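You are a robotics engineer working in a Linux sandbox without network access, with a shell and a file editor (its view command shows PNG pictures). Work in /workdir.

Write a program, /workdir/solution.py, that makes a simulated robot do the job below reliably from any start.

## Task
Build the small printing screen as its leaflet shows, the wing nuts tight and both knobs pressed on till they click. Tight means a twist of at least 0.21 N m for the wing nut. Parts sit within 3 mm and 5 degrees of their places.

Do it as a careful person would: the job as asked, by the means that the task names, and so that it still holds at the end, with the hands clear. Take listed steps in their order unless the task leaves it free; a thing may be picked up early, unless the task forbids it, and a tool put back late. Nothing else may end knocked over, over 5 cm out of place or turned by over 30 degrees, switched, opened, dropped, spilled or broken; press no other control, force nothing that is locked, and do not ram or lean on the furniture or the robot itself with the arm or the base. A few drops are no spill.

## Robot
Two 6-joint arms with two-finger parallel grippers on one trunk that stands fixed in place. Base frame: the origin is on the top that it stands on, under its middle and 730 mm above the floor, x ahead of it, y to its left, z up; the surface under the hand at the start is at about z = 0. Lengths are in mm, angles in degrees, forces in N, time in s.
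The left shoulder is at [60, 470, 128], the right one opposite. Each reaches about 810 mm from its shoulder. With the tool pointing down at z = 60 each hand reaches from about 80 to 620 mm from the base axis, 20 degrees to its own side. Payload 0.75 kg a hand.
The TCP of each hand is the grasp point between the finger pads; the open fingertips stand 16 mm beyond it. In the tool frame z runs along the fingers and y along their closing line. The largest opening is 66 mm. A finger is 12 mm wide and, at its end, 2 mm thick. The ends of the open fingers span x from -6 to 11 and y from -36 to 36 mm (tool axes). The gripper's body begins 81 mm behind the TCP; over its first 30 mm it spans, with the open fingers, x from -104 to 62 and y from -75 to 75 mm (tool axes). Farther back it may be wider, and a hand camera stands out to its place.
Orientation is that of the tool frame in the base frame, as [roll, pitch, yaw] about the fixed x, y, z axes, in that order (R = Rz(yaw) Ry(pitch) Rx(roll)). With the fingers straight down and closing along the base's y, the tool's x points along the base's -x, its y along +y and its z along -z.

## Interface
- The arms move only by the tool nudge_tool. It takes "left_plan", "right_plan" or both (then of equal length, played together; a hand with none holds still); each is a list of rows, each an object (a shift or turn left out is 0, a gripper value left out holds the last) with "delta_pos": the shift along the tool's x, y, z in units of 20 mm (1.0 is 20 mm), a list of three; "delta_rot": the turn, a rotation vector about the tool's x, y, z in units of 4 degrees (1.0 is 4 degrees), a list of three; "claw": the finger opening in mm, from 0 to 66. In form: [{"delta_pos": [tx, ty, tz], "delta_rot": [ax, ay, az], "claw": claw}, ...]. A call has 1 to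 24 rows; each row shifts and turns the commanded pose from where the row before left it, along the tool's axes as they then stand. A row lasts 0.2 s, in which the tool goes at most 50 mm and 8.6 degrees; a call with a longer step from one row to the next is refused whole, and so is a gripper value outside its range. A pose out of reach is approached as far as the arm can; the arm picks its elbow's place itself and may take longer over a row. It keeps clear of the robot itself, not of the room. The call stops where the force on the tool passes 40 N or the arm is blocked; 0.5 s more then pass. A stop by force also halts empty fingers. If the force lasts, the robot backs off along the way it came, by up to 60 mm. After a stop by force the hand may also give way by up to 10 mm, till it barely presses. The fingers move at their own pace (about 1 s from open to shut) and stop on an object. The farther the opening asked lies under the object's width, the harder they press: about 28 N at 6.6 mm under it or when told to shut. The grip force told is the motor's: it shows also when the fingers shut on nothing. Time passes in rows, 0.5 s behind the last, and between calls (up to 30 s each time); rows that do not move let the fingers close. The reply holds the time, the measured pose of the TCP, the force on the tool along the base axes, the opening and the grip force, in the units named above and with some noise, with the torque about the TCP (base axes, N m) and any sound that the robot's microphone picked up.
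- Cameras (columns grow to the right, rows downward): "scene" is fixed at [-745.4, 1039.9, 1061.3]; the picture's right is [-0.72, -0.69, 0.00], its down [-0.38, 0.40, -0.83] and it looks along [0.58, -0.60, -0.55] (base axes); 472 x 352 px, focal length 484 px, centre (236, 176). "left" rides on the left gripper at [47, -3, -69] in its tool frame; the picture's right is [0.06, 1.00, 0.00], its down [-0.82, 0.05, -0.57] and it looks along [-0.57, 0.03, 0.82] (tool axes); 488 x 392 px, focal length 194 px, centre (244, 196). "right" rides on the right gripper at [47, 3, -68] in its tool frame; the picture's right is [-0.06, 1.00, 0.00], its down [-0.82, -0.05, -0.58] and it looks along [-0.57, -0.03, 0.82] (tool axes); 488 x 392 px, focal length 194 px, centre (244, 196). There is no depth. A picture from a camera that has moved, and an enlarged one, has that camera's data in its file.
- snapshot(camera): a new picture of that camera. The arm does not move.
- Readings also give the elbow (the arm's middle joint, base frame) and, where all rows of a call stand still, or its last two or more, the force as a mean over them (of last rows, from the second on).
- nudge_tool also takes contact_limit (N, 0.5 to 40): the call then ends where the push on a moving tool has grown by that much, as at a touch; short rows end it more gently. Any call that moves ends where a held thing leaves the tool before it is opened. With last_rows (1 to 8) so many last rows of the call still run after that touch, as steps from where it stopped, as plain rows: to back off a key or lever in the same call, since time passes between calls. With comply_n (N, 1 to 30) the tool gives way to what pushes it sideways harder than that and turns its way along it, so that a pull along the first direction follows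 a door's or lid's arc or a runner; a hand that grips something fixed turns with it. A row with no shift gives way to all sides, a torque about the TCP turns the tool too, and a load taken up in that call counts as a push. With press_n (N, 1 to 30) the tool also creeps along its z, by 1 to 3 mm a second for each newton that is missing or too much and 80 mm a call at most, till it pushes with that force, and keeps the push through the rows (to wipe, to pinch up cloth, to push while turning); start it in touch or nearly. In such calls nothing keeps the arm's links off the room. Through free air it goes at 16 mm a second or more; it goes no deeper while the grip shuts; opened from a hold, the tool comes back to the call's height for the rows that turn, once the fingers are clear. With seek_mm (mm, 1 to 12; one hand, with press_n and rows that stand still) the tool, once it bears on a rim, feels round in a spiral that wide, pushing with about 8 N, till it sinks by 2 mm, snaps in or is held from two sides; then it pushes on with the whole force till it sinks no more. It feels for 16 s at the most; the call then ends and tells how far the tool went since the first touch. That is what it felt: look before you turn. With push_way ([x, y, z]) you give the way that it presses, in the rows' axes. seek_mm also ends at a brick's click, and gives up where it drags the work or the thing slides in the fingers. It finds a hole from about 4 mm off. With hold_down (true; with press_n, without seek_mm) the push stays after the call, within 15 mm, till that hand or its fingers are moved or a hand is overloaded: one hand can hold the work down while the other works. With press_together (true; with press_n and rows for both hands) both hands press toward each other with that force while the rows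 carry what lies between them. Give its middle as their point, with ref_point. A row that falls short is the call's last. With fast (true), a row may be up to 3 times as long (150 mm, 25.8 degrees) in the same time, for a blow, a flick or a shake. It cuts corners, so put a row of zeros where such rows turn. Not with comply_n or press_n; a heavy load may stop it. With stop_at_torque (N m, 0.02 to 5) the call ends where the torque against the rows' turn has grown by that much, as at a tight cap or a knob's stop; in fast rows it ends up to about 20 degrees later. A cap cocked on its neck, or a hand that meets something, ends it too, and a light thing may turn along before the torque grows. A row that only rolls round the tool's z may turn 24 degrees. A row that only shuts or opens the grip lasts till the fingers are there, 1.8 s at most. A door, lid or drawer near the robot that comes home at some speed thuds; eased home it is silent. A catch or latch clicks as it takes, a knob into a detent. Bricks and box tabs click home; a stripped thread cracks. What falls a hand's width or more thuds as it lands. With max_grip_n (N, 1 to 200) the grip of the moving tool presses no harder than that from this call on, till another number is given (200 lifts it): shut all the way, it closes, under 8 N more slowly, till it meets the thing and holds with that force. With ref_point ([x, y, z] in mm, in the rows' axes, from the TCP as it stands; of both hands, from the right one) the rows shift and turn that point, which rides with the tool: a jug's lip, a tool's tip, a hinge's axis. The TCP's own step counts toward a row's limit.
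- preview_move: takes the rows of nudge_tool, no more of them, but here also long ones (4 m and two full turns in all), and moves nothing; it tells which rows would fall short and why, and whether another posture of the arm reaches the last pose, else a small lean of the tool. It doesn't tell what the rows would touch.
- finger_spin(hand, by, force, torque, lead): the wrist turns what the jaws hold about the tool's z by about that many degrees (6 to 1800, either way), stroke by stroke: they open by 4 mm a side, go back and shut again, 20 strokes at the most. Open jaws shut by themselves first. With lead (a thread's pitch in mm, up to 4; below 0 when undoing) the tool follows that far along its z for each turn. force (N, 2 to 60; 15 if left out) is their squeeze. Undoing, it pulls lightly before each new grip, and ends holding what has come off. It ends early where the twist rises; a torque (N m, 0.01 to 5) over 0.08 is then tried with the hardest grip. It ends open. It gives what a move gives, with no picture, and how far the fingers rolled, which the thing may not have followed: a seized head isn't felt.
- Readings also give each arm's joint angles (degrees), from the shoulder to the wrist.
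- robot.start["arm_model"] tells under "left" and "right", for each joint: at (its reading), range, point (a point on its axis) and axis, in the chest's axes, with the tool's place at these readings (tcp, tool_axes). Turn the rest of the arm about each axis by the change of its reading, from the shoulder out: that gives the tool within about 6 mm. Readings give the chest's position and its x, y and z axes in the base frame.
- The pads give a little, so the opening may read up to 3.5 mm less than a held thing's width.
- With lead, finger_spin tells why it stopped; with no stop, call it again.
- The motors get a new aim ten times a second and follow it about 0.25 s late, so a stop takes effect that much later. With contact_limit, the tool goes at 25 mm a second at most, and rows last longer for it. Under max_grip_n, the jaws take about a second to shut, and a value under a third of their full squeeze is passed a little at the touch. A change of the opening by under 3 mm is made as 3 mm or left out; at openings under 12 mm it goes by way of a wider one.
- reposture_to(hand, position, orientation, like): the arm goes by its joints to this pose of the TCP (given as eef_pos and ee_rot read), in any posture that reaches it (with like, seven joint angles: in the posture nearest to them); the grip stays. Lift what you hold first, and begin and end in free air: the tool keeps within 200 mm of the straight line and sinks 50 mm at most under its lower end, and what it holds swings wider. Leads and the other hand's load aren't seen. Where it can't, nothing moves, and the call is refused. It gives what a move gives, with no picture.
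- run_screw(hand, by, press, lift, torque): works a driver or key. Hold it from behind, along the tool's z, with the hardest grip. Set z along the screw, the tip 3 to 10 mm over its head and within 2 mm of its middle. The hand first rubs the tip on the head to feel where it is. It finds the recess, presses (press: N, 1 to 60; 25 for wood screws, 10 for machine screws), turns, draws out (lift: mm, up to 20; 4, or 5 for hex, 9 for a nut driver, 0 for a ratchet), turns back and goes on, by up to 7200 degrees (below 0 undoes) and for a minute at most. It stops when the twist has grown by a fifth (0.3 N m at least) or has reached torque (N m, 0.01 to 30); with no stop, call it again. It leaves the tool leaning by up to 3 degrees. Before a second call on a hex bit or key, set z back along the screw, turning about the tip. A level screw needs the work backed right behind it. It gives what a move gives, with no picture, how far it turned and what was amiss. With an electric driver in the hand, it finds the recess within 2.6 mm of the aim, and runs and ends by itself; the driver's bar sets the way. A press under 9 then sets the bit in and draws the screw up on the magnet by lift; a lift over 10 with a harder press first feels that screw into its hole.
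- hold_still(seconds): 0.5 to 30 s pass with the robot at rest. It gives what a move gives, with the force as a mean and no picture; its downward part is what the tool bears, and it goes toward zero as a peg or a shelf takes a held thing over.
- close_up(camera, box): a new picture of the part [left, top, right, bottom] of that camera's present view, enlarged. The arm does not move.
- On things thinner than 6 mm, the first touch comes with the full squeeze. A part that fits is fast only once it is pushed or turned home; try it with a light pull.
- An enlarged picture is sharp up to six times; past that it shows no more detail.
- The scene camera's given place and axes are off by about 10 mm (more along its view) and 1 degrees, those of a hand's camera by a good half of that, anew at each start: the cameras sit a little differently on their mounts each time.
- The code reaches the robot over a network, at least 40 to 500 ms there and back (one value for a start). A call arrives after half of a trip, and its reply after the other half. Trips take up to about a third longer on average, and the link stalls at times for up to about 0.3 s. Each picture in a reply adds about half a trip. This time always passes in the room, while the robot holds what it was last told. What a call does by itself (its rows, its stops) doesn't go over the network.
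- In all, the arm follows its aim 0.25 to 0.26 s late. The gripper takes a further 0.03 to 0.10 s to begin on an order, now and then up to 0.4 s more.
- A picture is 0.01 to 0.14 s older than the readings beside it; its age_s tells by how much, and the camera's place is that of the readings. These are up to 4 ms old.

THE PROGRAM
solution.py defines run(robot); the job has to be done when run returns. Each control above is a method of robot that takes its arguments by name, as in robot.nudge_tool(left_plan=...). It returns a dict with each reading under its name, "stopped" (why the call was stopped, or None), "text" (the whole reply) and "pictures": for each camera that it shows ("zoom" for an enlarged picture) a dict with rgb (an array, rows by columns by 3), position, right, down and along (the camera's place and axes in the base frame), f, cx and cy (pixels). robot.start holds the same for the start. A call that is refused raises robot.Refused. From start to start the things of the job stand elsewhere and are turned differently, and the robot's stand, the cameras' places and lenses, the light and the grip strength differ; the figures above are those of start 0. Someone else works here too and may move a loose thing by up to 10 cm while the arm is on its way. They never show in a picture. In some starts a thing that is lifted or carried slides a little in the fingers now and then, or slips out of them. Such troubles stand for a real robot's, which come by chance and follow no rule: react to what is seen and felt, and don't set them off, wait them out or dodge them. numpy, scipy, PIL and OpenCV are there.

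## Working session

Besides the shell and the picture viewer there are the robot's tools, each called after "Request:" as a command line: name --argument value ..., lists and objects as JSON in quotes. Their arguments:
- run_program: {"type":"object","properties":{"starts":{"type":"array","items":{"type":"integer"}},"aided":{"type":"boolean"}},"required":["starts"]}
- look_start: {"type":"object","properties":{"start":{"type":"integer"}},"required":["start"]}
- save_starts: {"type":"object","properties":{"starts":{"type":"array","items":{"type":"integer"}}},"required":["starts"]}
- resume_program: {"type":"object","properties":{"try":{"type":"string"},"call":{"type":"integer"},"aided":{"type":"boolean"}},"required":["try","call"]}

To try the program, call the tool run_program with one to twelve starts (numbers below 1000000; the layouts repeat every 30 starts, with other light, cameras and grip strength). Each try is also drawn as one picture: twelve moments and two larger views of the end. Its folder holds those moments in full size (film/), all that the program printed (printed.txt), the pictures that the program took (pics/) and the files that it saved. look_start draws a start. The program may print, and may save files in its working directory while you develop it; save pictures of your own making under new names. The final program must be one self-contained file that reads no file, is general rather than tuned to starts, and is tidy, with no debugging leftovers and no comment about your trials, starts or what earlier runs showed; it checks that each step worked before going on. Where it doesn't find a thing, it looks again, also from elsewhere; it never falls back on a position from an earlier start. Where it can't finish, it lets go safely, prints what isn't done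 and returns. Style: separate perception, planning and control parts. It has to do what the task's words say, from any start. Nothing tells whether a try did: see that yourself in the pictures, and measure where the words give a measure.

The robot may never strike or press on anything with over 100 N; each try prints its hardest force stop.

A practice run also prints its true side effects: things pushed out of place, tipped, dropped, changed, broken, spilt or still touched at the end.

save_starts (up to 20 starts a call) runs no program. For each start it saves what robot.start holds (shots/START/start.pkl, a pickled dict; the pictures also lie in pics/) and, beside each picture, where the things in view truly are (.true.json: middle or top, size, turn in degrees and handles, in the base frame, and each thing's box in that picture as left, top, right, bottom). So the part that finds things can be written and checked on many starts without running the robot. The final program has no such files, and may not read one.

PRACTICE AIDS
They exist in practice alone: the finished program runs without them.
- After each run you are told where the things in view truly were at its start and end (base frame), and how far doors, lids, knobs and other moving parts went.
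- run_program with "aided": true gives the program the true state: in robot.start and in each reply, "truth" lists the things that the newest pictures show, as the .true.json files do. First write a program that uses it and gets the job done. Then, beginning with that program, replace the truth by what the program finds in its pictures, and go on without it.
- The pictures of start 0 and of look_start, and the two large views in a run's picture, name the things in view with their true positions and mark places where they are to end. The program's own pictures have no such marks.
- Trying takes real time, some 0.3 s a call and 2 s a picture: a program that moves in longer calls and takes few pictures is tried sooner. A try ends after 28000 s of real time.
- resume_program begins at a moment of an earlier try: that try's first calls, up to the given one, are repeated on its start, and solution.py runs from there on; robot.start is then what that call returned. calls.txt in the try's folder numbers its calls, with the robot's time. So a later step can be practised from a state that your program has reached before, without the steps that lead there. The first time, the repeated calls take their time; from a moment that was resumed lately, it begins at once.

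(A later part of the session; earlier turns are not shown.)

View /workdir/pics/m.png

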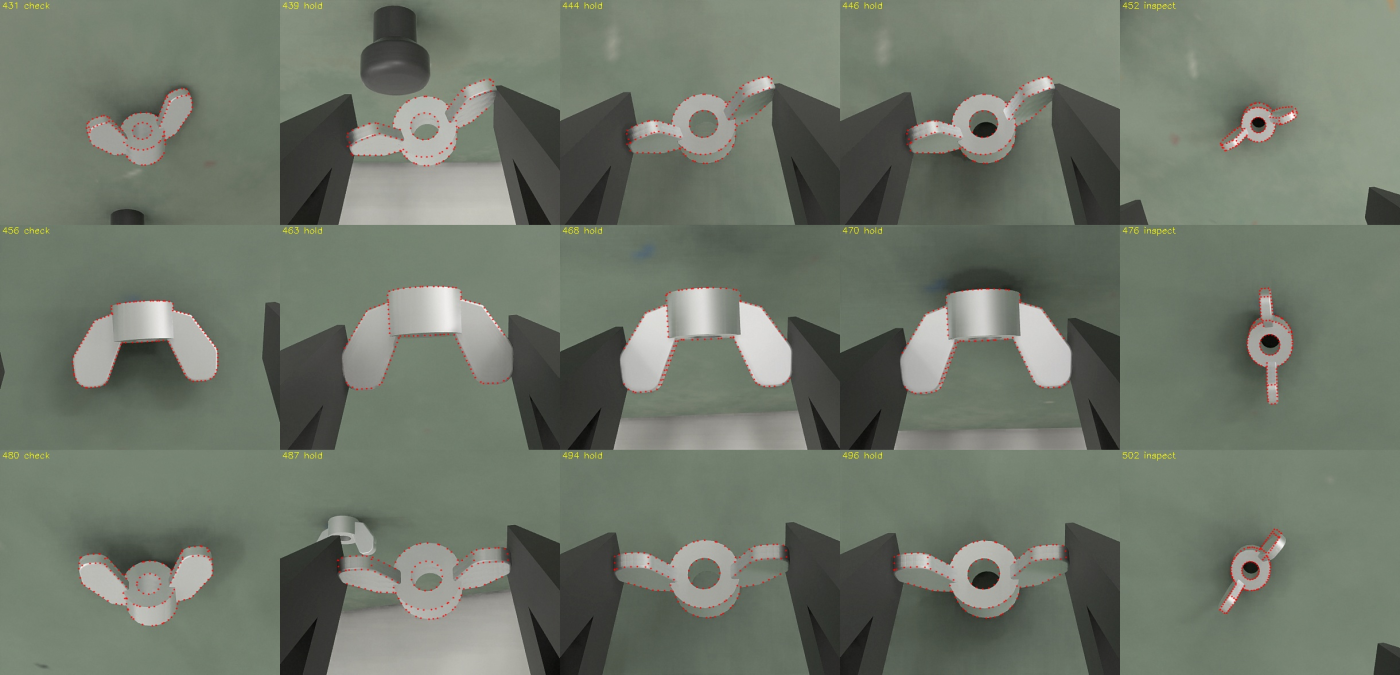

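```bash
cd /workdir && python3 - <<'EOF'
s=open('/workdir/src/h_arm.py').read()
s=s.replace('''    def set_grip(self''','''    def roll(self, angle, step=23.0, **options):
        """Turns the tool about its own axis; tells whether it was stopped on the way."""
        count = int(np.ceil(abs(angle) / step))
        stopped = self.play([{"delta_rot": [0, 0, angle / count / 4]}] * count, **options)
        self.aim = self.aim + (0, 0, 0, 0, 0, angle)
        self.command = self.command @ pose(rot_z(angle))
        return stopped

    def set_grip(self''')
open('/workdir/src/h_arm.py','w').write(s)
EOF
cat > dev/t_nut2.py <<'EOF'
def nut_on(job,H,part,seat,name):
    sc=job.scene; arm=H.arm
    part.pose=flat_pose(*part.pose[:2,3],yaw_of(part.pose))
    grips=[g for g in usable_grips(sc,job.room,H.side,part) if g[1].lean==0][:1]
    grip=grips[0][1]
    goals=[sc.seat_pose(NUT,seat)@t for t in turns_of(NUT)]
    goal=min(goals,key=lambda G:abs(solve_joints(H.side,grip.tool_for(G))[5]+120)); S=inverse(sc.panel)@goal
    H.take(part,grip); H.aim(S); H.line_up(S)
    def st(t): note(t,pose_error(arm.tool@H.held,sc.panel@S),arm.aim-arm.q-arm.slack(arm.q)[0],arm.reply['right_moment'],arm.reply['right_contact_force'],arm.sounds)
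    note('held',H.held[:3,3],vector_of(H.held[:3,:3]@rot_y(180)))
    arm.dip(H.height_over(S)-PIN_HEIGHT[NUT]+1); st('dip')
    arm.dip(1.5,3); st('dip')
    job.H,job.S=H,S
    checkpoint(job,name)
    return S,st
def run(robot):
    job=restored(); sc=job.scene
    H=Hand(job.arms['right'],sc); arm=H.arm
    nuts=[p for p in sc.loose(NUT) if p.upright]; seats=[p.seat for p in sc.mounted(WASHER)]
    S,st=nut_on(job,H,nuts[0],seats[1],'on')
    def shot(): keep('nut',arm.look_closely(H.around(sc.panel@S,NUT,9)))
    shot()
    for k in range(3):
        note(arm.roll(90,15)); st('roll')
    shot()
    for k in range(4):
        arm.set_grip(43); shot(); arm.roll(-180); arm.set_grip(0); st('regrip %.1f'%arm.gap)
        arm.dip(.3,3); note(arm.roll(180,stop_at_torque=.2)); st('roll')
    checkpoint(job,'spun')
EOF
python3 dev/build.py runs/028_start0/ck_0502_stood.bin dev/t_nut2.py dev/wrap.py
```

```text
resume 028_start0 call 502
```

Request:
resume_program --try "028_start0" --call 502

```text
start 0: the program ran to its end; ended at 630 s after 56 calls; force stops 0; side effects: none; picture: runs/029_start0/film.png
truly, at the start (base frame, mm): stencil panel middle [302.0, 39.0, 15.0], turned -86.0 degrees; long frame bar middle [410.0, 227.0, 10.0], turned 0.0 degrees; short frame bar middle [203.0, -177.0, 16.0], turned 25.0 degrees; long frame bar middle [355.0, 299.0, 10.0], turned 2.0 degrees; short frame bar middle [498.0, -103.0, 16.0], turned 93.0 degrees; washer middle [257.0, 419.0, 18.0], turned -126.0 degrees; washer middle [349.0, 426.0, 18.0], turned -126.0 degrees; washer middle [314.0, 378.0, 18.0], turned -126.0 degrees; lifting knob middle [287.0, -350.0, 15.0], turned 67.0 degrees; lifting knob middle [447.0, -238.0, 15.0],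 turned -149.0 degrees; wing nut middle [398.0, -145.0, 7.0], turned 154.0 degrees; wing nut middle [415.0, -447.0, 7.0], turned 91.0 degrees; wing nut middle [341.0, -263.0, 7.0], turned -162.0 degrees; washer rest middle [303.0, 422.0, 9.0], turned -126.0 degrees; screen leaflet middle [661.0, 40.0, 133.0], turned -88.0 degrees; can middle [450.0, 568.0, 68.0], turned -90.0 degrees
truly, at the end (base frame, mm): stencil panel middle [286.0, 32.0, 15.0], turned -96.0 degrees; long frame bar middle [372.0, 23.0, 12.0], turned -96.0 degrees; short frame bar middle [274.0, -83.0, 18.0], turned -6.0 degrees; long frame bar middle [201.0, 42.0, 12.0], turned -96.0 degrees; short frame bar middle [498.0, -103.0, 16.0], turned 93.0 degrees; washer middle [292.0, 467.0, 18.0], turned -126.0 degrees; washer middle [349.0, 426.0, 18.0], turned -126.0 degrees; washer middle [359.0, -92.0, 23.0], turned -132.0 degrees; lifting knob middle [287.0, -350.0, 15.0], turned 67.0 degrees; lifting knob middle [447.0, -238.0, 15.0], turned -149.0 degrees; wing nut middle [398.0, -145.0, 7.0], turned 154.0 degrees; wing nut middle [360.0, -92.0, 37.0], turned -25.0 degrees; glue can nozzle middle [450.0, 568.0, 147.0], slid to -0.0 (shut 0.0, open 3.0); washer rest middle [303.0, 422.0, 9.0], turned -126.0 degrees; can middle [450.0, 568.0, 68.0], turned -90.0 degrees; screen leaflet middle [661.0, 40.0, 133.0], turned -88.0 degrees
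truly, parts that move: glue can nozzle slides from 0 (shut) to 3 (open) mm: -0 at the start, -0 to -0 on the way, -0 at the end
```

```bash
cd /workdir && grep -v '^[0-9]' runs/029_start0/replies.txt; ls runs/029_start0/*.bin; python3 dev/ks.py 029
```

```text
# check wing nut 0.86 307 [ 0.5  0.3  0.8 -0.1  0.   0.1]
# at grip [-0.7  0.8  1.3  0.   0.1 -0.1]
# gripped 31.6 28.1 [-1.2  0.7  1.5  0.   0.2 -0.1]
# hold 0.9 453 [ 0.9  0.4 -0.2 -0.7 -0.4  0.4]
# panel 0.84 78 [ 0.  -0.8 -0.7 -0.5 -0.  -0.3]
# lined up 1.82 [-0.1  0.7  0.8 -2.5 -1.1 -0.3]
# held [ 0.6  0.5 17.9] [-1.   0.5 90.5]
# dip [0.3 0.5 6.9 2.8 0.9 0.4] [ 0.   1.2 -0.1  0.   0.2  0.1] [-0.21, 0.19, 0.01] [0.1, 0.6, 5.9] 
# dip [0.3 0.6 6.8 2.8 0.9 0.4] [-0.   1.3  0.1 -0.   0.  -0. ] [-0.19, 0.12, -0.02] [-1.0, -0.6, 8.3] 
# False
# roll [ -0.4   0.5   5.4   1.2   4.  -88.6] [ 0.   1.1  0.1 -0.   0.2  1. ] [-0.12, -0.1, 0.03] [-2.7, -1.7, 5.4] 
# False
# roll [  -0.9    1.6    4.3   -2.1    6.6 -178.6] [ 0.   1.   0.1 -0.1  0.1  0.9] [0.3, 0.01, 0.02] [-3.6, -3.5, 4.0] 
# False
# roll [ 0.2  1.5  1.8  3.  -2.4 91.1] [-0.   0.7  0.1  0.1  0.3  0.7] [0.16, -0.18, 0.01] [-4.5, -4.5, 1.0] 
# regrip 29.2 [ -0.4  -1.2  -0.7   0.5   3.9 -89.6] [0.1 0.5 0.1 0.1 0.2 0.1] [0.06, 0.05, -0.02] [-1.1, -0.7, 2.2] 
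# False
# roll [-0.   1.5 -2.5  3.  -2.1 91.2] [-0.1  0.9  0.1 -0.   0.3  0.7] [-0.04, 0.14, 0.05] [-0.2, 0.8, 5.6] 
# regrip 0.0 [  3.5  -4.9  -4.1   0.4   3.4 -89.9] [ 0.4  0.9 -0.   0.4  0.3  0. ] [0.05, -0.03, 0.03] [-0.4, -0.5, 1.5] 
# False
# roll [ 1.5 -0.5 -4.2  2.7 -2.  91.7] [-0.4  1.1  0.1 -0.1  0.2  1.2] [0.09, -0.18, 0.09] [-5.0, -2.1, 6.8] 
# regrip 0.0 [  6.   -7.4  -7.5   0.2   3.4 -90.1] [ 0.4  0.9 -0.1  0.   0.3  0.2] [0.05, -0.01, 0.02] [0.7, 0.5, 0.9] 
# False
# roll [  7.2  -8.4 -12.3   2.4  -1.2  90.3] [ 0.2  0.8 -0.1  0.1  0.2  0.6] [0.1, -0.14, 0.02] [-3.4, -3.3, 0.2] 
# regrip 0.0 [  5.8  -9.3 -12.7  -0.5   3.4 -90. ] [ 0.1  0.6  0.  -0.  -0.   0.3] [0.02, 0.0, -0.03] [-2.5, -3.1, 0.4] 
# False
# roll [  6.5 -10.1 -18.4   2.3  -0.4  90.4] [ 0.1  0.7 -0.2  0.1  0.3  0.5] [0.09, 0.0, -0.08] [-3.0, -3.0, 0.8] 
runs/029_start0/ck_0529_on.bin
runs/029_start0/ck_0558_spun.bin
9
```

View /workdir/pics/m.png

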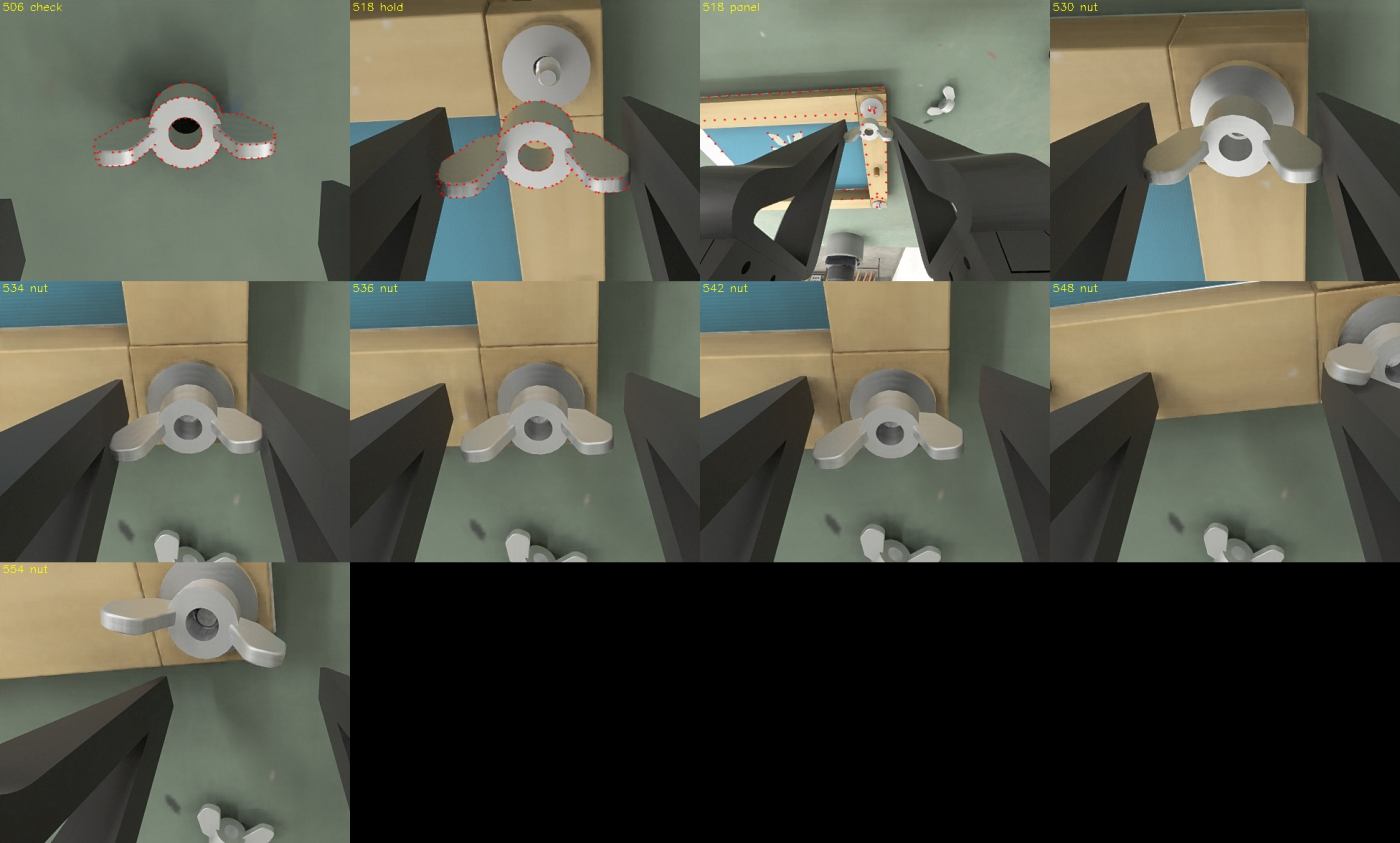

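```bash
cd /workdir && cat > dev/t_nut3.py <<'EOF'
def run(robot):
    job=restored(); sc=job.scene; H,S=job.H,job.S; arm=H.arm
    def st(t): note(t,pose_error(arm.tool,pose(arm.tool[:3,:3],(sc.panel@S)[:3,3]))[:3],arm.tool[:3,2]*57.3,arm.q,arm.aim-arm.q-arm.slack(arm.q)[0],arm.reply['right_moment'],arm.reply['right_contact_force'],arm.gap,arm.sounds)
    def shot(): keep('nut',arm.look_closely(H.around(sc.panel@S,NUT,12)))
    st('start')
    arm.send([arm.q+arm.slack(arm.q)[0]*1+(0,.55,0,0,0,0)]); st('eased')
    arm.roll(120,15); st('roll'); shot()
    for k in range(4):
        r=robot.finger_spin(hand='right',by=720,force=15,torque=.3,lead=1.0); arm.take(r); st('spin'); shot()
        note([l for l in r['text'].split('\n') if not l.startswith(('left','right','chest'))], [k for k in r if not k.startswith(('left','right','chest'))])
EOF
python3 dev/build.py runs/029_start0/ck_0529_on.bin dev/t_nut3.py dev/wrap.py
```

```text
resume 029_start0 call 529
```

Request:
resume_program --try "029_start0" --call 529

```text
start 0: the program ran to its end; ended at 681 s after 11 calls; force stops 0; side effects: none; picture: runs/030_start0/film.png
truly, at the start (base frame, mm): stencil panel middle [302.0, 39.0, 15.0], turned -86.0 degrees; long frame bar middle [410.0, 227.0, 10.0], turned 0.0 degrees; short frame bar middle [203.0, -177.0, 16.0], turned 25.0 degrees; long frame bar middle [355.0, 299.0, 10.0], turned 2.0 degrees; short frame bar middle [498.0, -103.0, 16.0], turned 93.0 degrees; washer middle [257.0, 419.0, 18.0], turned -126.0 degrees; washer middle [349.0, 426.0, 18.0], turned -126.0 degrees; washer middle [314.0, 378.0, 18.0], turned -126.0 degrees; lifting knob middle [287.0, -350.0, 15.0], turned 67.0 degrees; lifting knob middle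 [447.0, -238.0, 15.0], turned -149.0 degrees; wing nut middle [398.0, -145.0, 7.0], turned 154.0 degrees; wing nut middle [415.0, -447.0, 7.0], turned 91.0 degrees; wing nut middle [341.0, -263.0, 7.0], turned -162.0 degrees; washer rest middle [303.0, 422.0, 9.0], turned -126.0 degrees; screen leaflet middle [661.0, 40.0, 133.0], turned -88.0 degrees; can middle [450.0, 568.0, 68.0], turned -90.0 degrees
truly, at the end (base frame, mm): stencil panel middle [302.0, 48.0, 15.0], turned -83.0 degrees; long frame bar middle [388.0, 57.0, 12.0], turned -84.0 degrees; short frame bar middle [315.0, -68.0, 18.0], turned 6.0 degrees; long frame bar middle [217.0, 37.0, 12.0], turned -84.0 degrees; short frame bar middle [498.0, -103.0, 16.0], turned 93.0 degrees; washer middle [292.0, 467.0, 18.0], turned -126.0 degrees; washer middle [349.0, 426.0, 18.0], turned -126.0 degrees; washer middle [401.0, -58.0, 23.0], turned -141.0 degrees; lifting knob middle [287.0, -350.0, 15.0], turned 67.0 degrees; lifting knob middle [447.0, -238.0, 15.0], turned -149.0 degrees; wing nut middle [490.0, -347.0, 9.0], turned -30.0 degrees; wing nut middle [400.0, -58.0, 37.0], turned 173.0 degrees; glue can nozzle middle [450.0, 568.0, 147.0], slid to -0.0 (shut 0.0, open 3.0); washer rest middle [303.0, 422.0, 9.0], turned -126.0 degrees; can middle [450.0, 568.0, 68.0], turned -90.0 degrees; screen leaflet middle [661.0, 40.0, 133.0], turned -88.0 degrees
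truly, parts that move: glue can nozzle slides from 0 (shut) to 3 (open) mm: -0 at the start, -0 to -0 on the way, -0 at the end
```

```bash
cd /workdir && grep -v '^[0-9]' runs/030_start0/replies.txt; python3 dev/ks.py 030
```

```text
# start [ 0.1 -0.1 24.8] [ -1.    3.5 -57.2] [  48.9   36.9   69.4    3.3   71.3 -133.6] [-0.   1.3  0.1 -0.   0.  -0. ] [-0.19, 0.12, -0.02] [-1.0, -0.6, 8.3] 31.6 
# eased [-0.  -0.1 24.9] [ -1.    3.5 -57.2] [  48.9   36.9   69.4    3.3   71.3 -133.6] [-0.   0.6 -0.  -0.  -0.  -0. ] [0.02, -0.07, -0.03] [-2.1, -2.2, 3.3] 31.6 
# roll [ 1.   0.1 24.9] [ -0.7   3.6 -57.2] [ 48.9  36.9  69.4   3.1  71.1 -14.3] [-0.   0.6 -0.   0.2  0.2  0.7] [-0.11, -0.1, 0.01] [0.4, 0.9, 1.0] 31.6 
# spin [ 5.3 -0.3 30.7] [ -0.2   3.8 -57.2] [48.6 36.7 68.6  2.8 71.6 15.6] [  0.3   0.8   0.8   0.5  -0.3 -29.2] [-0.16, -0.03, -0.03] [1.2, 0.7, 0.9] 2.1 
# ['clock: 660.3', 'fingers rolled: 553.0', 'strokes: 5', 'stopped: the grip shut on nothing'] ['stopped', 'text', 'clock', 'fingers rolled', 'strokes', 'pictures']
# spin [ 3.7  1.3 28.4] [ -0.1   4.1 -57.2] [ 48.8  36.6  69.2   3.   70.7 120.5] [   0.1    0.8    0.2    0.3    0.6 -134.1] [0.14, -0.14, -0.04] [-2.1, -3.5, 0.1] 0.0 
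# ['clock: 676.4', 'fingers rolled: 78.0', 'strokes: 2', 'stopped: the grip shut on nothing'] ['stopped', 'text', 'clock', 'fingers rolled', 'strokes', 'pictures']
# spin [ 3.7  1.3 28.4] [ -0.1   4.1 -57.2] [ 48.8  36.6  69.2   3.   70.7 120.5] [   0.1    0.8    0.2    0.3    0.6 -134.1] [0.13, -0.08, -0.03] [-2.3, -2.7, -0.2] 0.0 
# ['clock: 678.6', 'fingers rolled: 0.0', 'strokes: 0', 'stopped: the jaws are shut, and hold nothing'] ['stopped', 'text', 'clock', 'fingers rolled', 'strokes', 'pictures']
# spin [ 3.7  1.3 28.4] [ -0.1   4.1 -57.2] [ 48.8  36.6  69.2   3.   70.7 120.5] [   0.1    0.8    0.2    0.3    0.6 -134.1] [0.16, -0.04, 0.02] [-1.5, -2.0, 0.4] 0.0 
# ['clock: 680.8', 'fingers rolled: 0.0', 'strokes: 0', 'stopped: the jaws are shut, and hold nothing'] ['stopped', 'text', 'clock', 'fingers rolled', 'strokes', 'pictures']
5
```

View /workdir/pics/m.png

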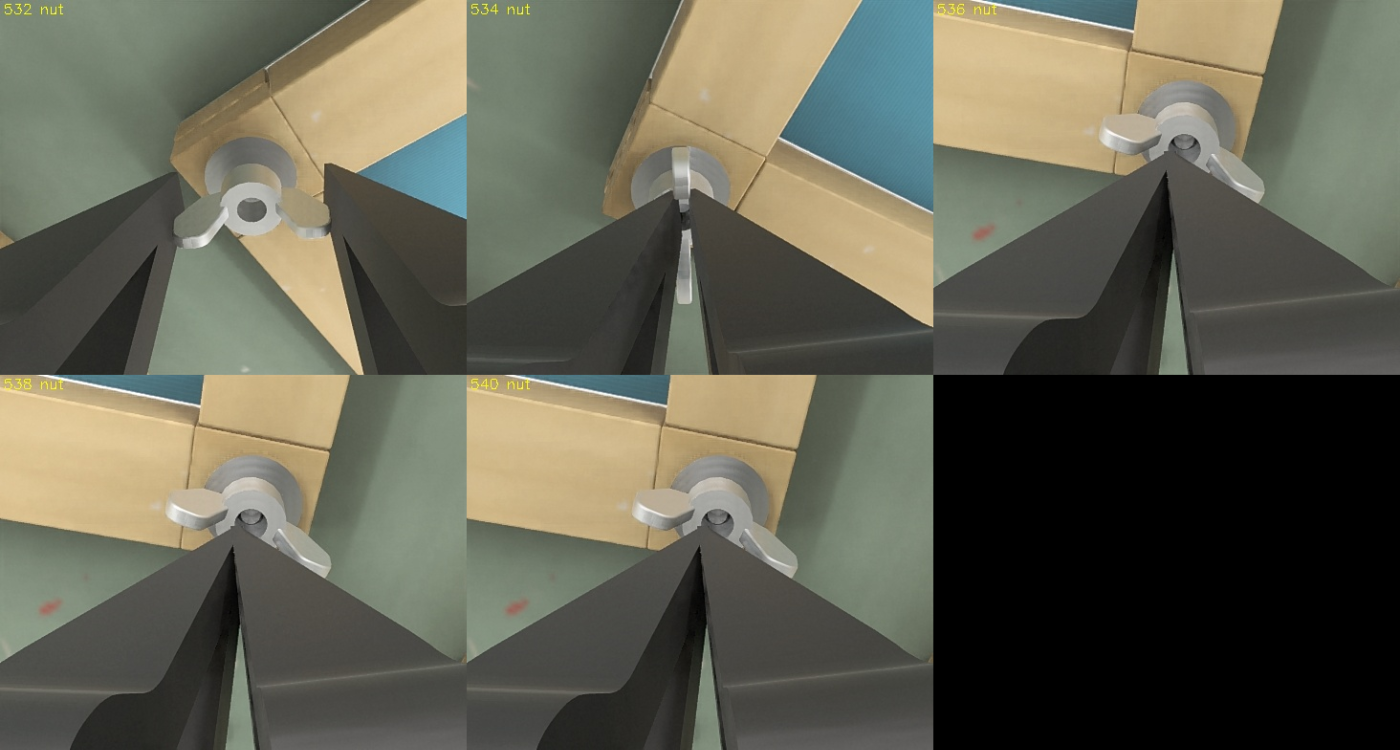

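```bash
cd /workdir && cat > dev/q.py <<'EOF'
import sys; sys.path.insert(0,'/workdir/dev')
from dv import *
import zlib,sol
src=open('/workdir/dev/wrap.py').read(); exec(src[:src.index('def note')],sol.__dict__)
def job_of(f): return sol.restored(zlib.decompress(open(f,'rb').read()) and open(f,'rb').read()) if 0 else sol._build(pickle.loads(zlib.decompress(open(f,'rb').read())))
if __name__=='__main__':
    job=job_of('/workdir/runs/029_start0/ck_0529_on.bin'); arm=job.arms['right']
    L=pickle.load(open('/workdir/runs/029_start0/calls.pkl','rb'))
    for k,(n,kw,r) in enumerate(L[:28]):
        if n=='nudge_tool':
            arm.take(r); print(503+k,len(kw['right_plan']),arm.q,arm.tool[:3,3],arm.tool[:2,2]*57.3)
    print(job.scene.panel[:3,2]*57.3, job.scene.panel[:3,3])
EOF
python3 dev/q.py
```

```text
504 13 [  3.73   5.93 112.79  -0.17  60.61 -86.29] [ 414.1  -450.61   76.41] [ 0.08 -0.05]
505 4 [  3.8    7.03 114.11   0.02  57.98 -86.2 ] [ 414.08 -449.54   63.65] [0.28 0.13]
508 6 [  3.8   11.18 117.08  -0.37  50.78 -86.08] [ 414.01 -450.44   25.22] [ 0.38 -0.16]
509 3 [  3.78  11.18 117.04   0.21  51.05 -86.57] [ 413.25 -449.01   25.4 ] [0.12 0.28]
510 4 [  3.83  12.08 117.23  -0.17  50.02 -86.18] [ 413.95 -449.73   19.1 ] [ 0.09 -0.03]
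511 2 [  3.84  12.1  117.24  -0.19  49.84 -86.17] [ 414.43 -449.69   18.89] [ 0.23 -0.03]
513 9 [  3.8    6.05 112.05  -0.24  61.2  -86.19] [ 416.35 -450.22   79.11] [ 0.12 -0.11]
515 17 [  49.44   36.79   63.42    0.9    79.11 -131.56] [401.19 -73.26  80.39] [-0.52  0.7 ]
516 3 [  49.5    36.91   63.12    0.9    79.3  -131.58] [401.1  -72.47  80.9 ] [-0.53  0.69]
519 6 [  49.66   37.49   68.      0.4    73.21 -131.38] [400.05 -74.11  50.64] [0.26 0.84]
520 4 [  49.5    37.22   68.28    1.03   72.59 -131.7 ] [400.39 -72.81  51.83] [0.22 1.71]
521 4 [  49.43   37.17   68.64    1.34   72.14 -131.98] [399.97 -72.64  50.5 ] [0.09 2.  ]
522 3 [  49.21   37.13   68.64    1.94   72.16 -132.37] [399.97 -72.62  50.88] [-0.32  2.4 ]
523 3 [  49.07   37.09   68.63    2.53   72.15 -132.57] [399.61 -72.05  51.39] [-0.69  2.82]
524 3 [  48.99   37.09   68.79    2.84   71.82 -132.66] [399.6  -71.58  50.59] [-0.8   3.13]
525 3 [  48.91   36.71   68.91    3.1    72.03 -133.18] [399.   -72.07  53.49] [-0.95  3.35]
526 2 [  48.89   36.71   68.98    3.31   71.6  -133.38] [399.38 -70.88  53.19] [-0.85  3.74]
527 2 [  48.87   36.77   69.29    3.31   71.53 -133.49] [398.68 -72.03  51.07] [-1.04  3.52]
528 4 [  48.85   36.88   69.39    3.3    71.33 -133.61] [398.87 -72.12  49.58] [-1.04  3.51]
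529 4 [  48.86   36.89   69.39    3.3    71.32 -133.61] [398.86 -72.04  49.49] [-1.04  3.51]
[ 0.47  0.22 57.3 ] [305.25  38.15   0.57]
```

```bash
cd /workdir && cat > dev/q2.py <<'EOF'
from q import *
job=job_of('/workdir/runs/029_start0/ck_0529_on.bin'); arm=job.arms['right']
L=pickle.load(open('/workdir/runs/029_start0/calls.pkl','rb'))[:27]
cmd=arm.command; out=[]
for k in range(26,14,-1):
    n,kw,r=L[k]
    if n!='nudge_tool': continue
    arm.take(r); a=solve_joints('right',cmd); out.append((503+k,arm.q.copy(),a,arm.slack(arm.q)))
    for row in kw['right_plan'][::-1]:
        cmd=cmd@inverse(pose(rot_of(np.array(row.get('delta_rot',[0,0,0]))*4),np.array(row.get('delta_pos',[0,0,0]))*20))
out=out[::-1]
for (k0,q0,a0,s0),(k,q,a,s) in zip(out,out[1:]): print(k,'cmd-mid',a-q0-s[0],'gone',q-q0,'rest',a-q-s[0])
print(s)
EOF
cd dev && python3 q2.py
```

```text
520 cmd-mid [ 0.   -1.03  0.    0.97 -0.53 -0.43] gone [-0.17 -0.28  0.28  0.63 -0.62 -0.32] rest [ 0.17 -0.75 -0.27  0.34  0.09 -0.11]
521 cmd-mid [ 0.   -0.   -0.    0.93  0.   -0.43] gone [-0.07 -0.05  0.36  0.31 -0.44 -0.28] rest [ 0.07  0.05 -0.36  0.62  0.44 -0.15]
522 cmd-mid [-0.   -0.95  0.    0.96  0.   -0.34] gone [-0.22 -0.04  0.    0.6   0.02 -0.39] rest [ 0.22 -0.92 -0.    0.36 -0.02  0.05]
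523 cmd-mid [ 0.   -0.96  0.    0.93  0.   -0.27] gone [-0.14 -0.04 -0.01  0.59 -0.01 -0.2 ] rest [ 0.14 -0.92  0.01  0.34  0.01 -0.07]
524 cmd-mid [ 0.   -0.   -0.    0.74  0.   -0.33] gone [-0.08  0.    0.17  0.31 -0.33 -0.09] rest [ 0.08 -0.   -0.17  0.43  0.33 -0.24]
525 cmd-mid [ 0.   -1.03  0.    0.67  0.46 -0.47] gone [-0.08 -0.38  0.12  0.26  0.21 -0.52] rest [ 0.08 -0.64 -0.12  0.41  0.25  0.05]
526 cmd-mid [ 0.    1.08  0.    0.63 -0.25 -0.15] gone [-0.02  0.    0.07  0.21 -0.43 -0.2 ] rest [ 0.02  1.08 -0.07  0.43  0.17  0.05]
527 cmd-mid [ 0.    1.17 -0.    0.    0.46 -0.  ] gone [-0.03  0.06  0.31 -0.   -0.07 -0.12] rest [ 0.03  1.12 -0.31  0.    0.53  0.12]
528 cmd-mid [ 0.    1.32  0.    0.    0.   -0.  ] gone [-0.02  0.11  0.1  -0.   -0.2  -0.11] rest [ 0.02  1.21 -0.1   0.    0.2   0.11]
529 cmd-mid [ 0.    1.27  0.1  -0.02  0.01  0.  ] gone [ 0.01  0.01 -0.01  0.   -0.01  0.  ] rest [-0.01  1.26  0.11 -0.02  0.02 -0.  ]
(array([ 0.  , -1.26, -0.4 ,  0.02, -0.01, -0.  ]), array([0.17, 0.91, 0.47, 0.2 , 0.28, 0.17]))
```

```bash
cd /workdir && ls runs/029_start0/pics | head -30 | tr '\n' ' '; cat > dev/q2.py <<'EOF'
from q import *
job=job_of('/workdir/runs/029_start0/ck_0529_on.bin'); arm=job.arms['right']; sc=job.scene
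ims=[]
fs=sorted(glob.glob('/workdir/runs/029_start0/pics/*zoom.png'))
for f,gap in zip(fs[1:6],(31.6,31.6,31.6,43,43)):
    d=load(f); p=pic_of(arm.calibration,d,gap)
    W=sc.panel@job.S@shift(z=-2.5); N=p.tool@job.H.held
    if gap>40: N=pose(N[:3,:3],W[:3,3]+(0,0,6))
    n=fit_model([p],NUT.model,N,(3,3,10,3,3,3),(3,2,1.2,.7,.4,.3))
    w=fit_model([p],WASHER.model,W,(.3,.3,10,3,3,3),(3,2,1.2,.7,.4,.3),None,[(NUT.model,n.pose,.3)])
    print(f[-14:],'nut',n.pose[:3,3],n.pose[:2,2]*57.3,round(n.quality,2),'washer',w.pose[:3,3],round(w.quality,2),'rel',n.pose[:3,3]-w.pose[:3,3]-(0,0,2.5))
    ims.append(draw(p,[(NUT.model,n.pose),(WASHER.model,w.pose),(stud_model(),shift(z=-22)@w.pose)],1))
sheet(ims,3)
EOF
cd dev && python3 q2.py
```

```text
556_zoom.json 556_zoom.png 560_zoom.json 560_zoom.png 572_right.json 572_right.png 573_zoom.json 573_zoom.png 585_zoom.json 585_zoom.png 589_zoom.json 589_zoom.png 591_zoom.json 591_zoom.png 598_zoom.json 598_zoom.png 604_zoom.json 604_zoom.png 610_zoom.json 610_zoom.png s/560_zoom.png nut [ 414.46 -451.84   44.24] [ 0.58 -0.42] 0.03 washer [398.77 -71.95  22.22] 0.0 rel [  15.69 -379.89   19.51]Traceback (most recent call last):
  File "/workdir/dev/q2.py", line 12, in <module>
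    ims.append(draw(p,[(NUT.model,n.pose),(WASHER.model,w.pose),(stud_model(),shift(z=-22)@w.pose)],1))
               ~~~~^^^^^^^^^^^^^^^^^^^^^^^^^^^^^^^^^^^^^^^^^^^^^^^^^^^^^^^^^^^^^^^^^^^^^^^^^^^^^^^^^^^
  File "/workdir/dev/dv.py", line 12, in draw
    X,al,w=edge_samples(pic,m,T,blockers)
           ~~~~~~~~~~~~^^^^^^^^^^^^^^^^^^
  File "/workdir/dev/sol.py", line 519, in edge_samples
    a, b, weight, owner = model.edges_seen_from(eye)
                          ^^^^^^^^^^^^^^^^^^^^^
AttributeError: 'Solid' object has no attribute 'edges_seen_from'
```

View /workdir/pics/m.png

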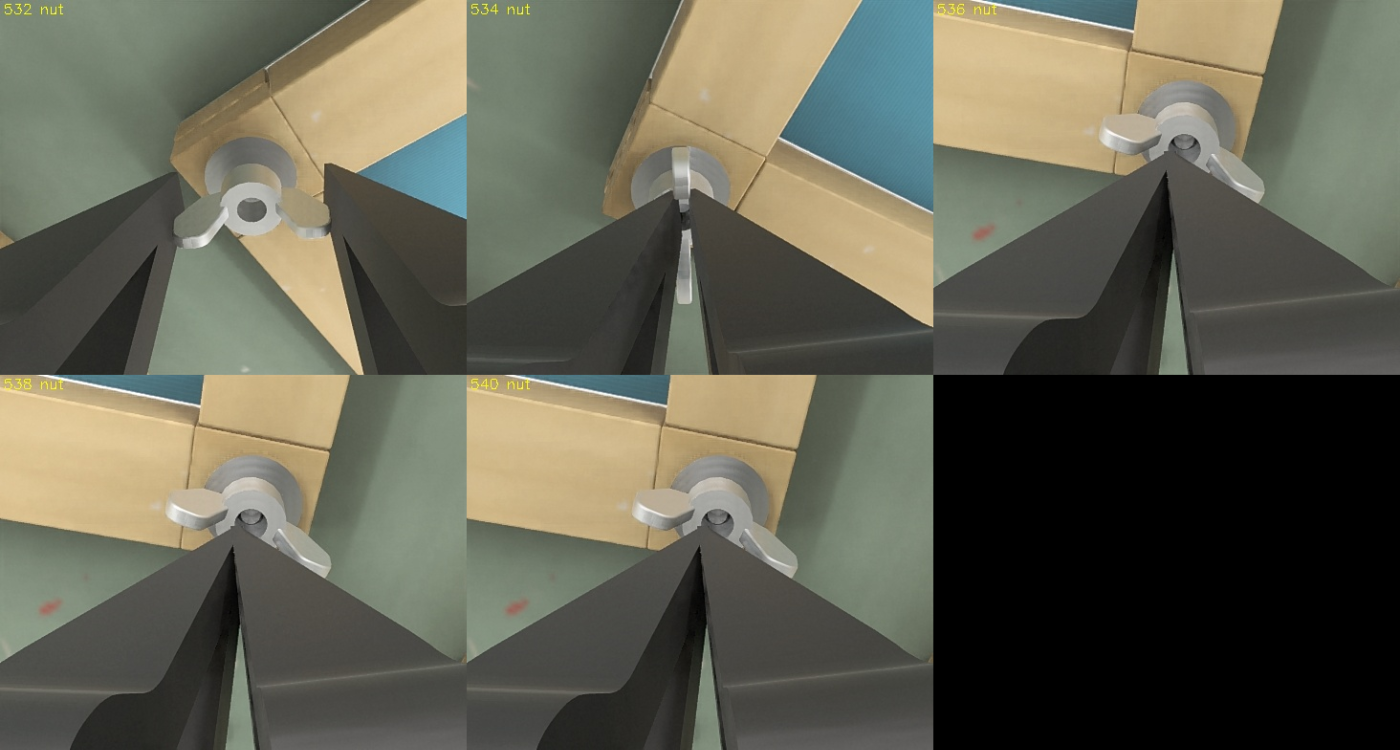

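```bash
cd /workdir/dev && sed -i 's/(stud_model(),/(Model([stud_model()]),/; s/fs\[1:6\],(31.6,31.6,31.6,43,43)/fs[3:7],(31.6,31.6,43,43)/' q2.py && python3 q2.py
```

```text
s/585_zoom.png nut [399.16 -69.85  30.52] [-0.09 -0.09] 0.91 washer [401.39 -71.03  27.95] 0.57 rel [-2.23  1.18  0.07]
s/589_zoom.png nut [397.96 -69.71  24.74] [-0.02 -3.76] 0.32 washer [398.23 -70.86  22.77] 0.7 rel [-0.27  1.15 -0.53]
s/591_zoom.png nut [398.15 -70.7   29.95] [-0.25 -0.2 ] 0.92 washer [398.14 -71.02  22.94] 0.81 rel [0.01 0.32 4.51]
s/598_zoom.png nut [398.16 -72.27  29.28] [-0.42 -0.22] 0.88 washer [398.06 -72.66  22.7 ] 0.73 rel [0.09 0.39 4.08]
```

View /workdir/pics/m.png

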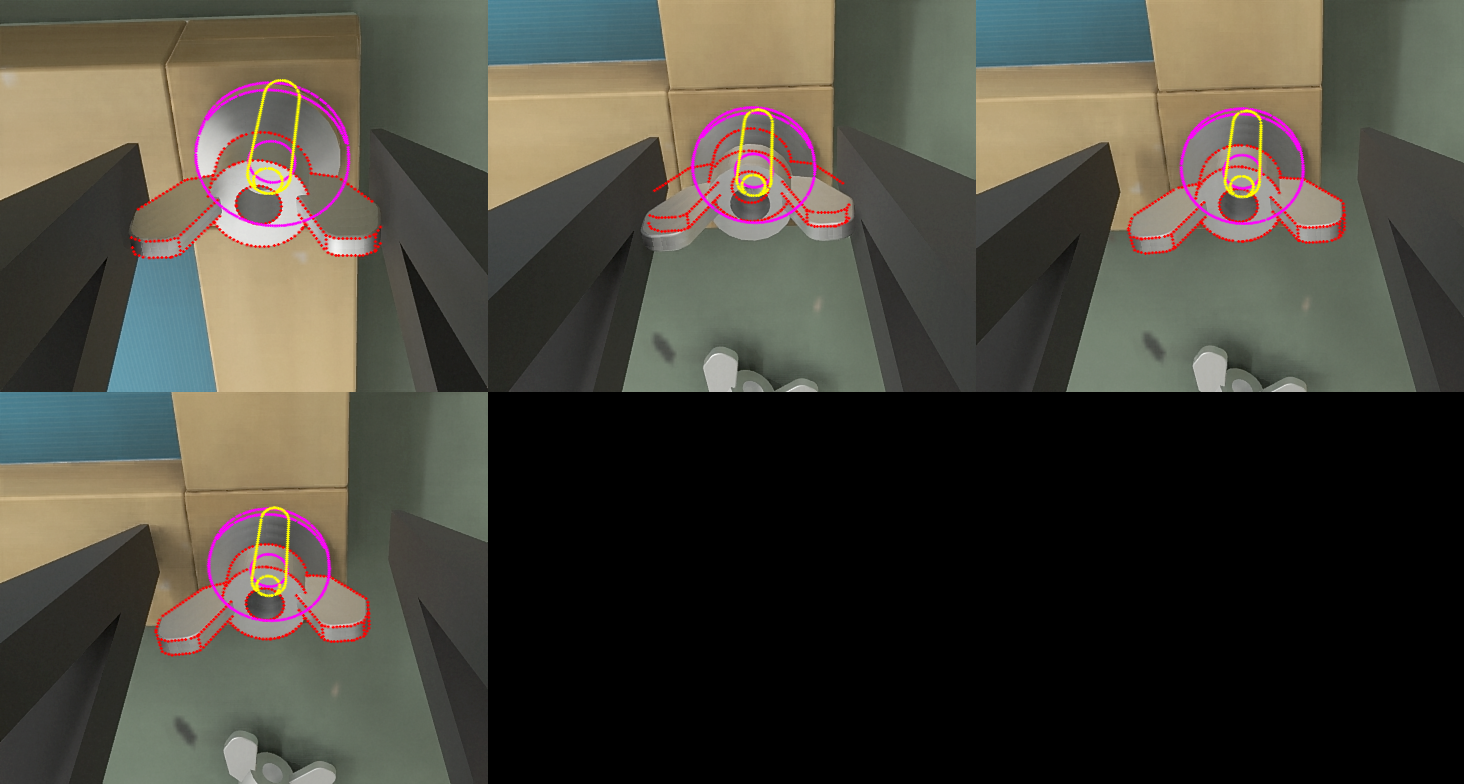

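```bash
cd /workdir && cat > dev/t_nut2.py <<'EOF'
def run(robot):
    job=restored(); sc=job.scene
    H=Hand(job.arms['right'],sc); arm=H.arm
    part=[p for p in sc.loose(NUT) if p.upright][0]; seat=[p.seat for p in sc.mounted(WASHER)][1]
    part.pose=flat_pose(*part.pose[:2,3],yaw_of(part.pose))
    grip=[g for g in usable_grips(sc,job.room,H.side,part) if g[1].lean==0][0][1]
    goals=[sc.seat_pose(NUT,seat)@t for t in turns_of(NUT)]
    goal=min(goals,key=lambda G:abs(solve_joints(H.side,grip.tool_for(G))[5]+140)); S=inverse(sc.panel)@goal
    H.take(part,grip); H.aim(S); H.line_up(S,6)
    def st(t): note(t,arm.tool[:3,3]-(sc.panel@S)[:3,3],arm.tool[:2,2]*57.3,arm.q[5],arm.aim-arm.q-arm.slack(arm.q)[0],'Mz',arm.reply['right_moment'][2],arm.reply['right_contact_force'],arm.gap,arm.sounds)
    arm.dip(H.height_over(S)-PIN_HEIGHT[NUT]+1); st('dip')
    arm.dip(0,0); arm.send([arm.q+arm.slack(arm.q)[0]+(0,.5*arm.slack(arm.q)[1][1],0,0,0,0)]); st('eased')
    arm.roll(90-arm.q[5],15); st('first')
    job.H,job.S,job.part=H,S,part
    for k in range(14):
        part.pose=flat_pose(*(arm.tool@H.held)[:2,3],yaw_of(arm.tool@H.held),(arm.tool@H.held)[2,3])
        arm.send([arm.q+arm.slack(arm.q)[0]]); arm.set_grip(44); arm.roll(-180)
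        H.check_pose(part); part.pose=flat_pose(*part.pose[:2,3],yaw_of(part.pose),part.pose[2,3])
        tool=tool_pose(part.pose[:3,3]+(0,0,18.5),yaw_of(arm.tool)+180+wrap(yaw_of(part.pose)+90-yaw_of(arm.tool),180))
        note('settle',pose_error(tool,arm.tool),arm.settle(tool,1.0,1.5,1.5,4,3),part.pose[:3,3])
        if k==7: checkpoint(job,'k7')
        arm.set_grip(0); H.held=inverse(arm.tool)@part.pose
        s=arm.roll(180,15,stop_at_torque=.25); st('roll %s'%s)
        if s: break
    checkpoint(job,'spun')
    arm.take(robot.hold_still(seconds=.5)); st('still')
    keep('end',arm.look())
EOF
python3 dev/build.py runs/028_start0/ck_0502_stood.bin dev/t_nut2.py dev/wrap.py
```

```text
resume 028_start0 call 502
```

Request:
resume_program --try "028_start0" --call 502

```text
start 0: the program ran to its end; ended at 706 s after 108 calls; force stops 0; side effects: frame nut2 is still touched; picture: runs/031_start0/film.png
truly, at the start (base frame, mm): stencil panel middle [302.0, 39.0, 15.0], turned -86.0 degrees; long frame bar middle [410.0, 227.0, 10.0], turned 0.0 degrees; short frame bar middle [203.0, -177.0, 16.0], turned 25.0 degrees; long frame bar middle [355.0, 299.0, 10.0], turned 2.0 degrees; short frame bar middle [498.0, -103.0, 16.0], turned 93.0 degrees; washer middle [257.0, 419.0, 18.0], turned -126.0 degrees; washer middle [349.0, 426.0, 18.0], turned -126.0 degrees; washer middle [314.0, 378.0, 18.0], turned -126.0 degrees; lifting knob middle [287.0, -350.0, 15.0], turned 67.0 degrees; lifting knob middle [447.0, -238.0, 15.0], turned -149.0 degrees; wing nut middle [398.0, -145.0, 7.0], turned 154.0 degrees; wing nut middle [415.0, -447.0, 7.0], turned 91.0 degrees; wing nut middle [341.0, -263.0, 7.0], turned -162.0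 degrees; washer rest middle [303.0, 422.0, 9.0], turned -126.0 degrees; screen leaflet middle [661.0, 40.0, 133.0], turned -88.0 degrees; can middle [450.0, 568.0, 68.0], turned -90.0 degrees
truly, at the end (base frame, mm): stencil panel middle [401.0, 87.0, 15.0], turned -123.0 degrees; long frame bar middle [473.0, 40.0, 12.0], turned -123.0 degrees; short frame bar middle [338.0, -10.0, 18.0], turned -33.0 degrees; long frame bar middle [329.0, 134.0, 12.0], turned -123.0 degrees; short frame bar middle [498.0, -103.0, 16.0], turned 93.0 degrees; washer middle [292.0, 467.0, 18.0], turned -126.0 degrees; washer middle [349.0, 426.0, 18.0], turned -126.0 degrees; washer middle [409.0, -57.0, 23.0], turned -170.0 degrees; lifting knob middle [287.0, -350.0, 15.0], turned 67.0 degrees; lifting knob middle [447.0, -238.0, 15.0], turned -149.0 degrees; wing nut middle [398.0, -145.0, 7.0], turned 154.0 degrees; wing nut middle [409.0, -58.0, 33.0], turned -44.0 degrees; glue can nozzle middle [450.0, 568.0, 147.0], slid to -0.0 (shut 0.0, open 3.0); washer rest middle [303.0, 422.0, 9.0], turned -126.0 degrees; can middle [450.0, 568.0, 68.0], turned -90.0 degrees; screen leaflet middle [666.0, 39.0, 133.0], turned -89.0 degrees
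truly, parts that move: glue can nozzle slides from 0 (shut) to 3 (open) mm: -0 at the start, -0 to -0 on the way, -0 at the end
```

```bash
cd /workdir && grep -v '^[0-9]' runs/031_start0/replies.txt; ls runs/031_start0/*.bin
```

```text
# check wing nut 0.85 306 [ 0.5  0.4  1.  -0.1 -0.   0.1]
# at grip [-0.5  0.9  1.   0.   0.   0.1]
# gripped 31.8 28.0 [-0.9  0.9  1.1  0.   0.2  0.1]
# hold 0.89 456 [ 1.   0.3  0.2  0.2 -0.3  0.4]
# panel 0.88 73 [-0.2 -0.9 -0.9 -0.5 -0.4 -0.2]
# lined up 1.53 [-0.6  0.4  1.4 -1.2  0.4 -0.2]
# dip [ 0.1 -0.9 24.2] [0.8 1.2] -131.28 [ 0.   1.3 -0.5  0.1  0.4  0. ] Mz -0.01 [-1.4, -1.2, 4.3] 31.6 
# eased [ 0.1 -0.9 24.2] [0.8 1.2] -131.32 [ 0.   0.5  0.  -0.  -0.  -0. ] Mz -0.01 [-2.6, -2.4, 1.5] 31.6 
# first [ 0.7 -1.6 23.9] [0.9 1.1] 89.49 [ 0.   0.5 -0.1  0.2  0.1  0.5] Mz 0.03 [-0.8, -1.8, 0.5] 31.6 
# check wing nut 0.93 301 [ 0.3  1.  -0.5 -0.1 -0.1  0.7]
# settle [ 0.5  2.9  0.5 -0.9  1.   0.5] 0.97 [399.7 -71.6  30. ]
# roll False [ 3.   1.6 24.7] [0.3 1.4] 87.84 [ 0.2  0.  -0.5  0.   0.4  1. ] Mz 0.08 [-2.2, -2.6, -0.7] 31.6 
# check wing nut 0.92 299 [-1.4 -0.6 -0.2 -0.2 -0.   1.1]
# settle [ 0.4  2.  -1.7 -1.6  0.5  0.6] 0.89 [402.3 -68.4  30. ]
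# roll False [ 3.7  2.8 22.3] [-0.4  1.1] 86.41 [ 0.1  0.8 -0.4  0.1  0.2  0.7] Mz 0.04 [-1.7, -1.3, 1.6] 31.8 
# check wing nut 0.92 301 [ 1.1  1.7 -0.8 -0.1 -0.   0.5]
# settle [ 0.1  1.6  0.8 -1.2 -0.2  0.6] 2.18 [402.9 -67.4  29. ]
# roll False [ 5.3  4.8 21.3] [-0.3  1.1] 84.89 [-0.1  0.7 -0.4  0.1  0.4  0.9] Mz 0.06 [0.6, 1.2, 1.3] 31.8 
# check wing nut 0.92 301 [ 0.5  0.9 -0.2 -0.2  0.   0.6]
# settle [ 2.5  1.3  2.5 -0.9 -0.2  0.6] 1.39 [406.2 -66.7  28.6]
# roll False [ 6.9  3.6 20.3] [0.3 1. ] 83.73 [-0.   0.1 -0.4  0.1  0.3  0.9] Mz 0.07 [-3.0, -3.9, -0.5] 30.1 
# check wing nut 0.91 300 [ 1.7  1.8 -0.7 -0.1 -0.1  0.4]
# settle [ 0.7  1.5  2.4 -1.   0.3  0.4] 0.58 [406.7 -67.7  27.8]
# roll False [ 8.7  4.8 20.2] [-0.   0.9] 82.7 [ 0.   0.7 -0.2  0.1  0.3  0.7] Mz 0.01 [1.9, 1.7, 1.3] 31.8 
# check wing nut 0.93 303 [ 0.5  0.8  0.2 -0.1 -0.1  0.5]
# settle [ 0.3  1.2  1.5 -1.   0.2  0.4] 0.98 [408.1 -65.6  27.6]
# roll False [10.1  6.8 20.3] [0.3 1.6] 81.83 [ 0.1  0.  -0.6 -0.   0.4  0.7] Mz 0.04 [-1.3, -2.0, 0.6] 30.9 
# check wing nut 0.91 301 [-0.1  0.4 -0.9 -0.1  0.   0.5]
# settle [ 0.2  1.6  2.2 -1.7  0.3  0.7] 0.94 [409.1 -64.3  27.2]
# roll False [10.3  6.8 16.8] [-0.6  1.1] 80.32 [ 0.1  0.6 -0.5  0.1  0.3  0.9] Mz 0.06 [-1.8, -2.7, 0.2] 30.1 
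# check wing nut 0.9 300 [ 0.7  1.1  1.7 -0.1 -0.   1. ]
# settle [ 0.8  1.4  4.7 -1.2 -0.4  1.2] 0.99 [409.8 -63.6  26.5]
# roll False [11.   8.4 19.5] [-0.3  1.5] 78.25 [-0.   0.1 -0.8  0.2  0.6  1. ] Mz 0.06 [0.6, 1.6, -0.3] 30.3 
# check wing nut 0.88 300 [ 0.9 -0.  -1.1 -0.1 -0.1  0.9]
# settle [ 1.   1.3  1.2 -1.5 -0.3  1.4] 0.92 [410.8 -62.8  26. ]
# roll False [12.2  9.2 18. ] [-0.6  1.1] 76.85 [-0.   0.7 -0.2  0.   0.2  0.9] Mz 0.06 [-3.4, -4.2, 0.5] 31.8 
# check wing nut 0.88 299 [ 0.8  1.3 -0.2 -0.  -0.   0.4]
# settle [ 0.4  2.4  2.3 -1.1 -0.4  0.9] 0.99 [411.6 -60.9  25.5]
# roll stopped in row 9 (right hand): the torque grew by the amount asked; the commanded pose is now the measured one [13.6 11.6 19. ] [-0.1  1.8] 15.6 [ 0.   0.  -0.5  0.1  0.3 60.9] Mz -0.17 [-1.3, -0.8, 0.8] 31.5 
# still [13.6 11.6 19. ] [-0.1  1.9] 15.31 [ 0.   0.  -0.5  0.1  0.3 61.2] Mz -0.17 [-1.0, -1.3, -0.8] 31.5 
runs/031_start0/ck_0592_k7.bin
runs/031_start0/ck_0608_spun.bin
```

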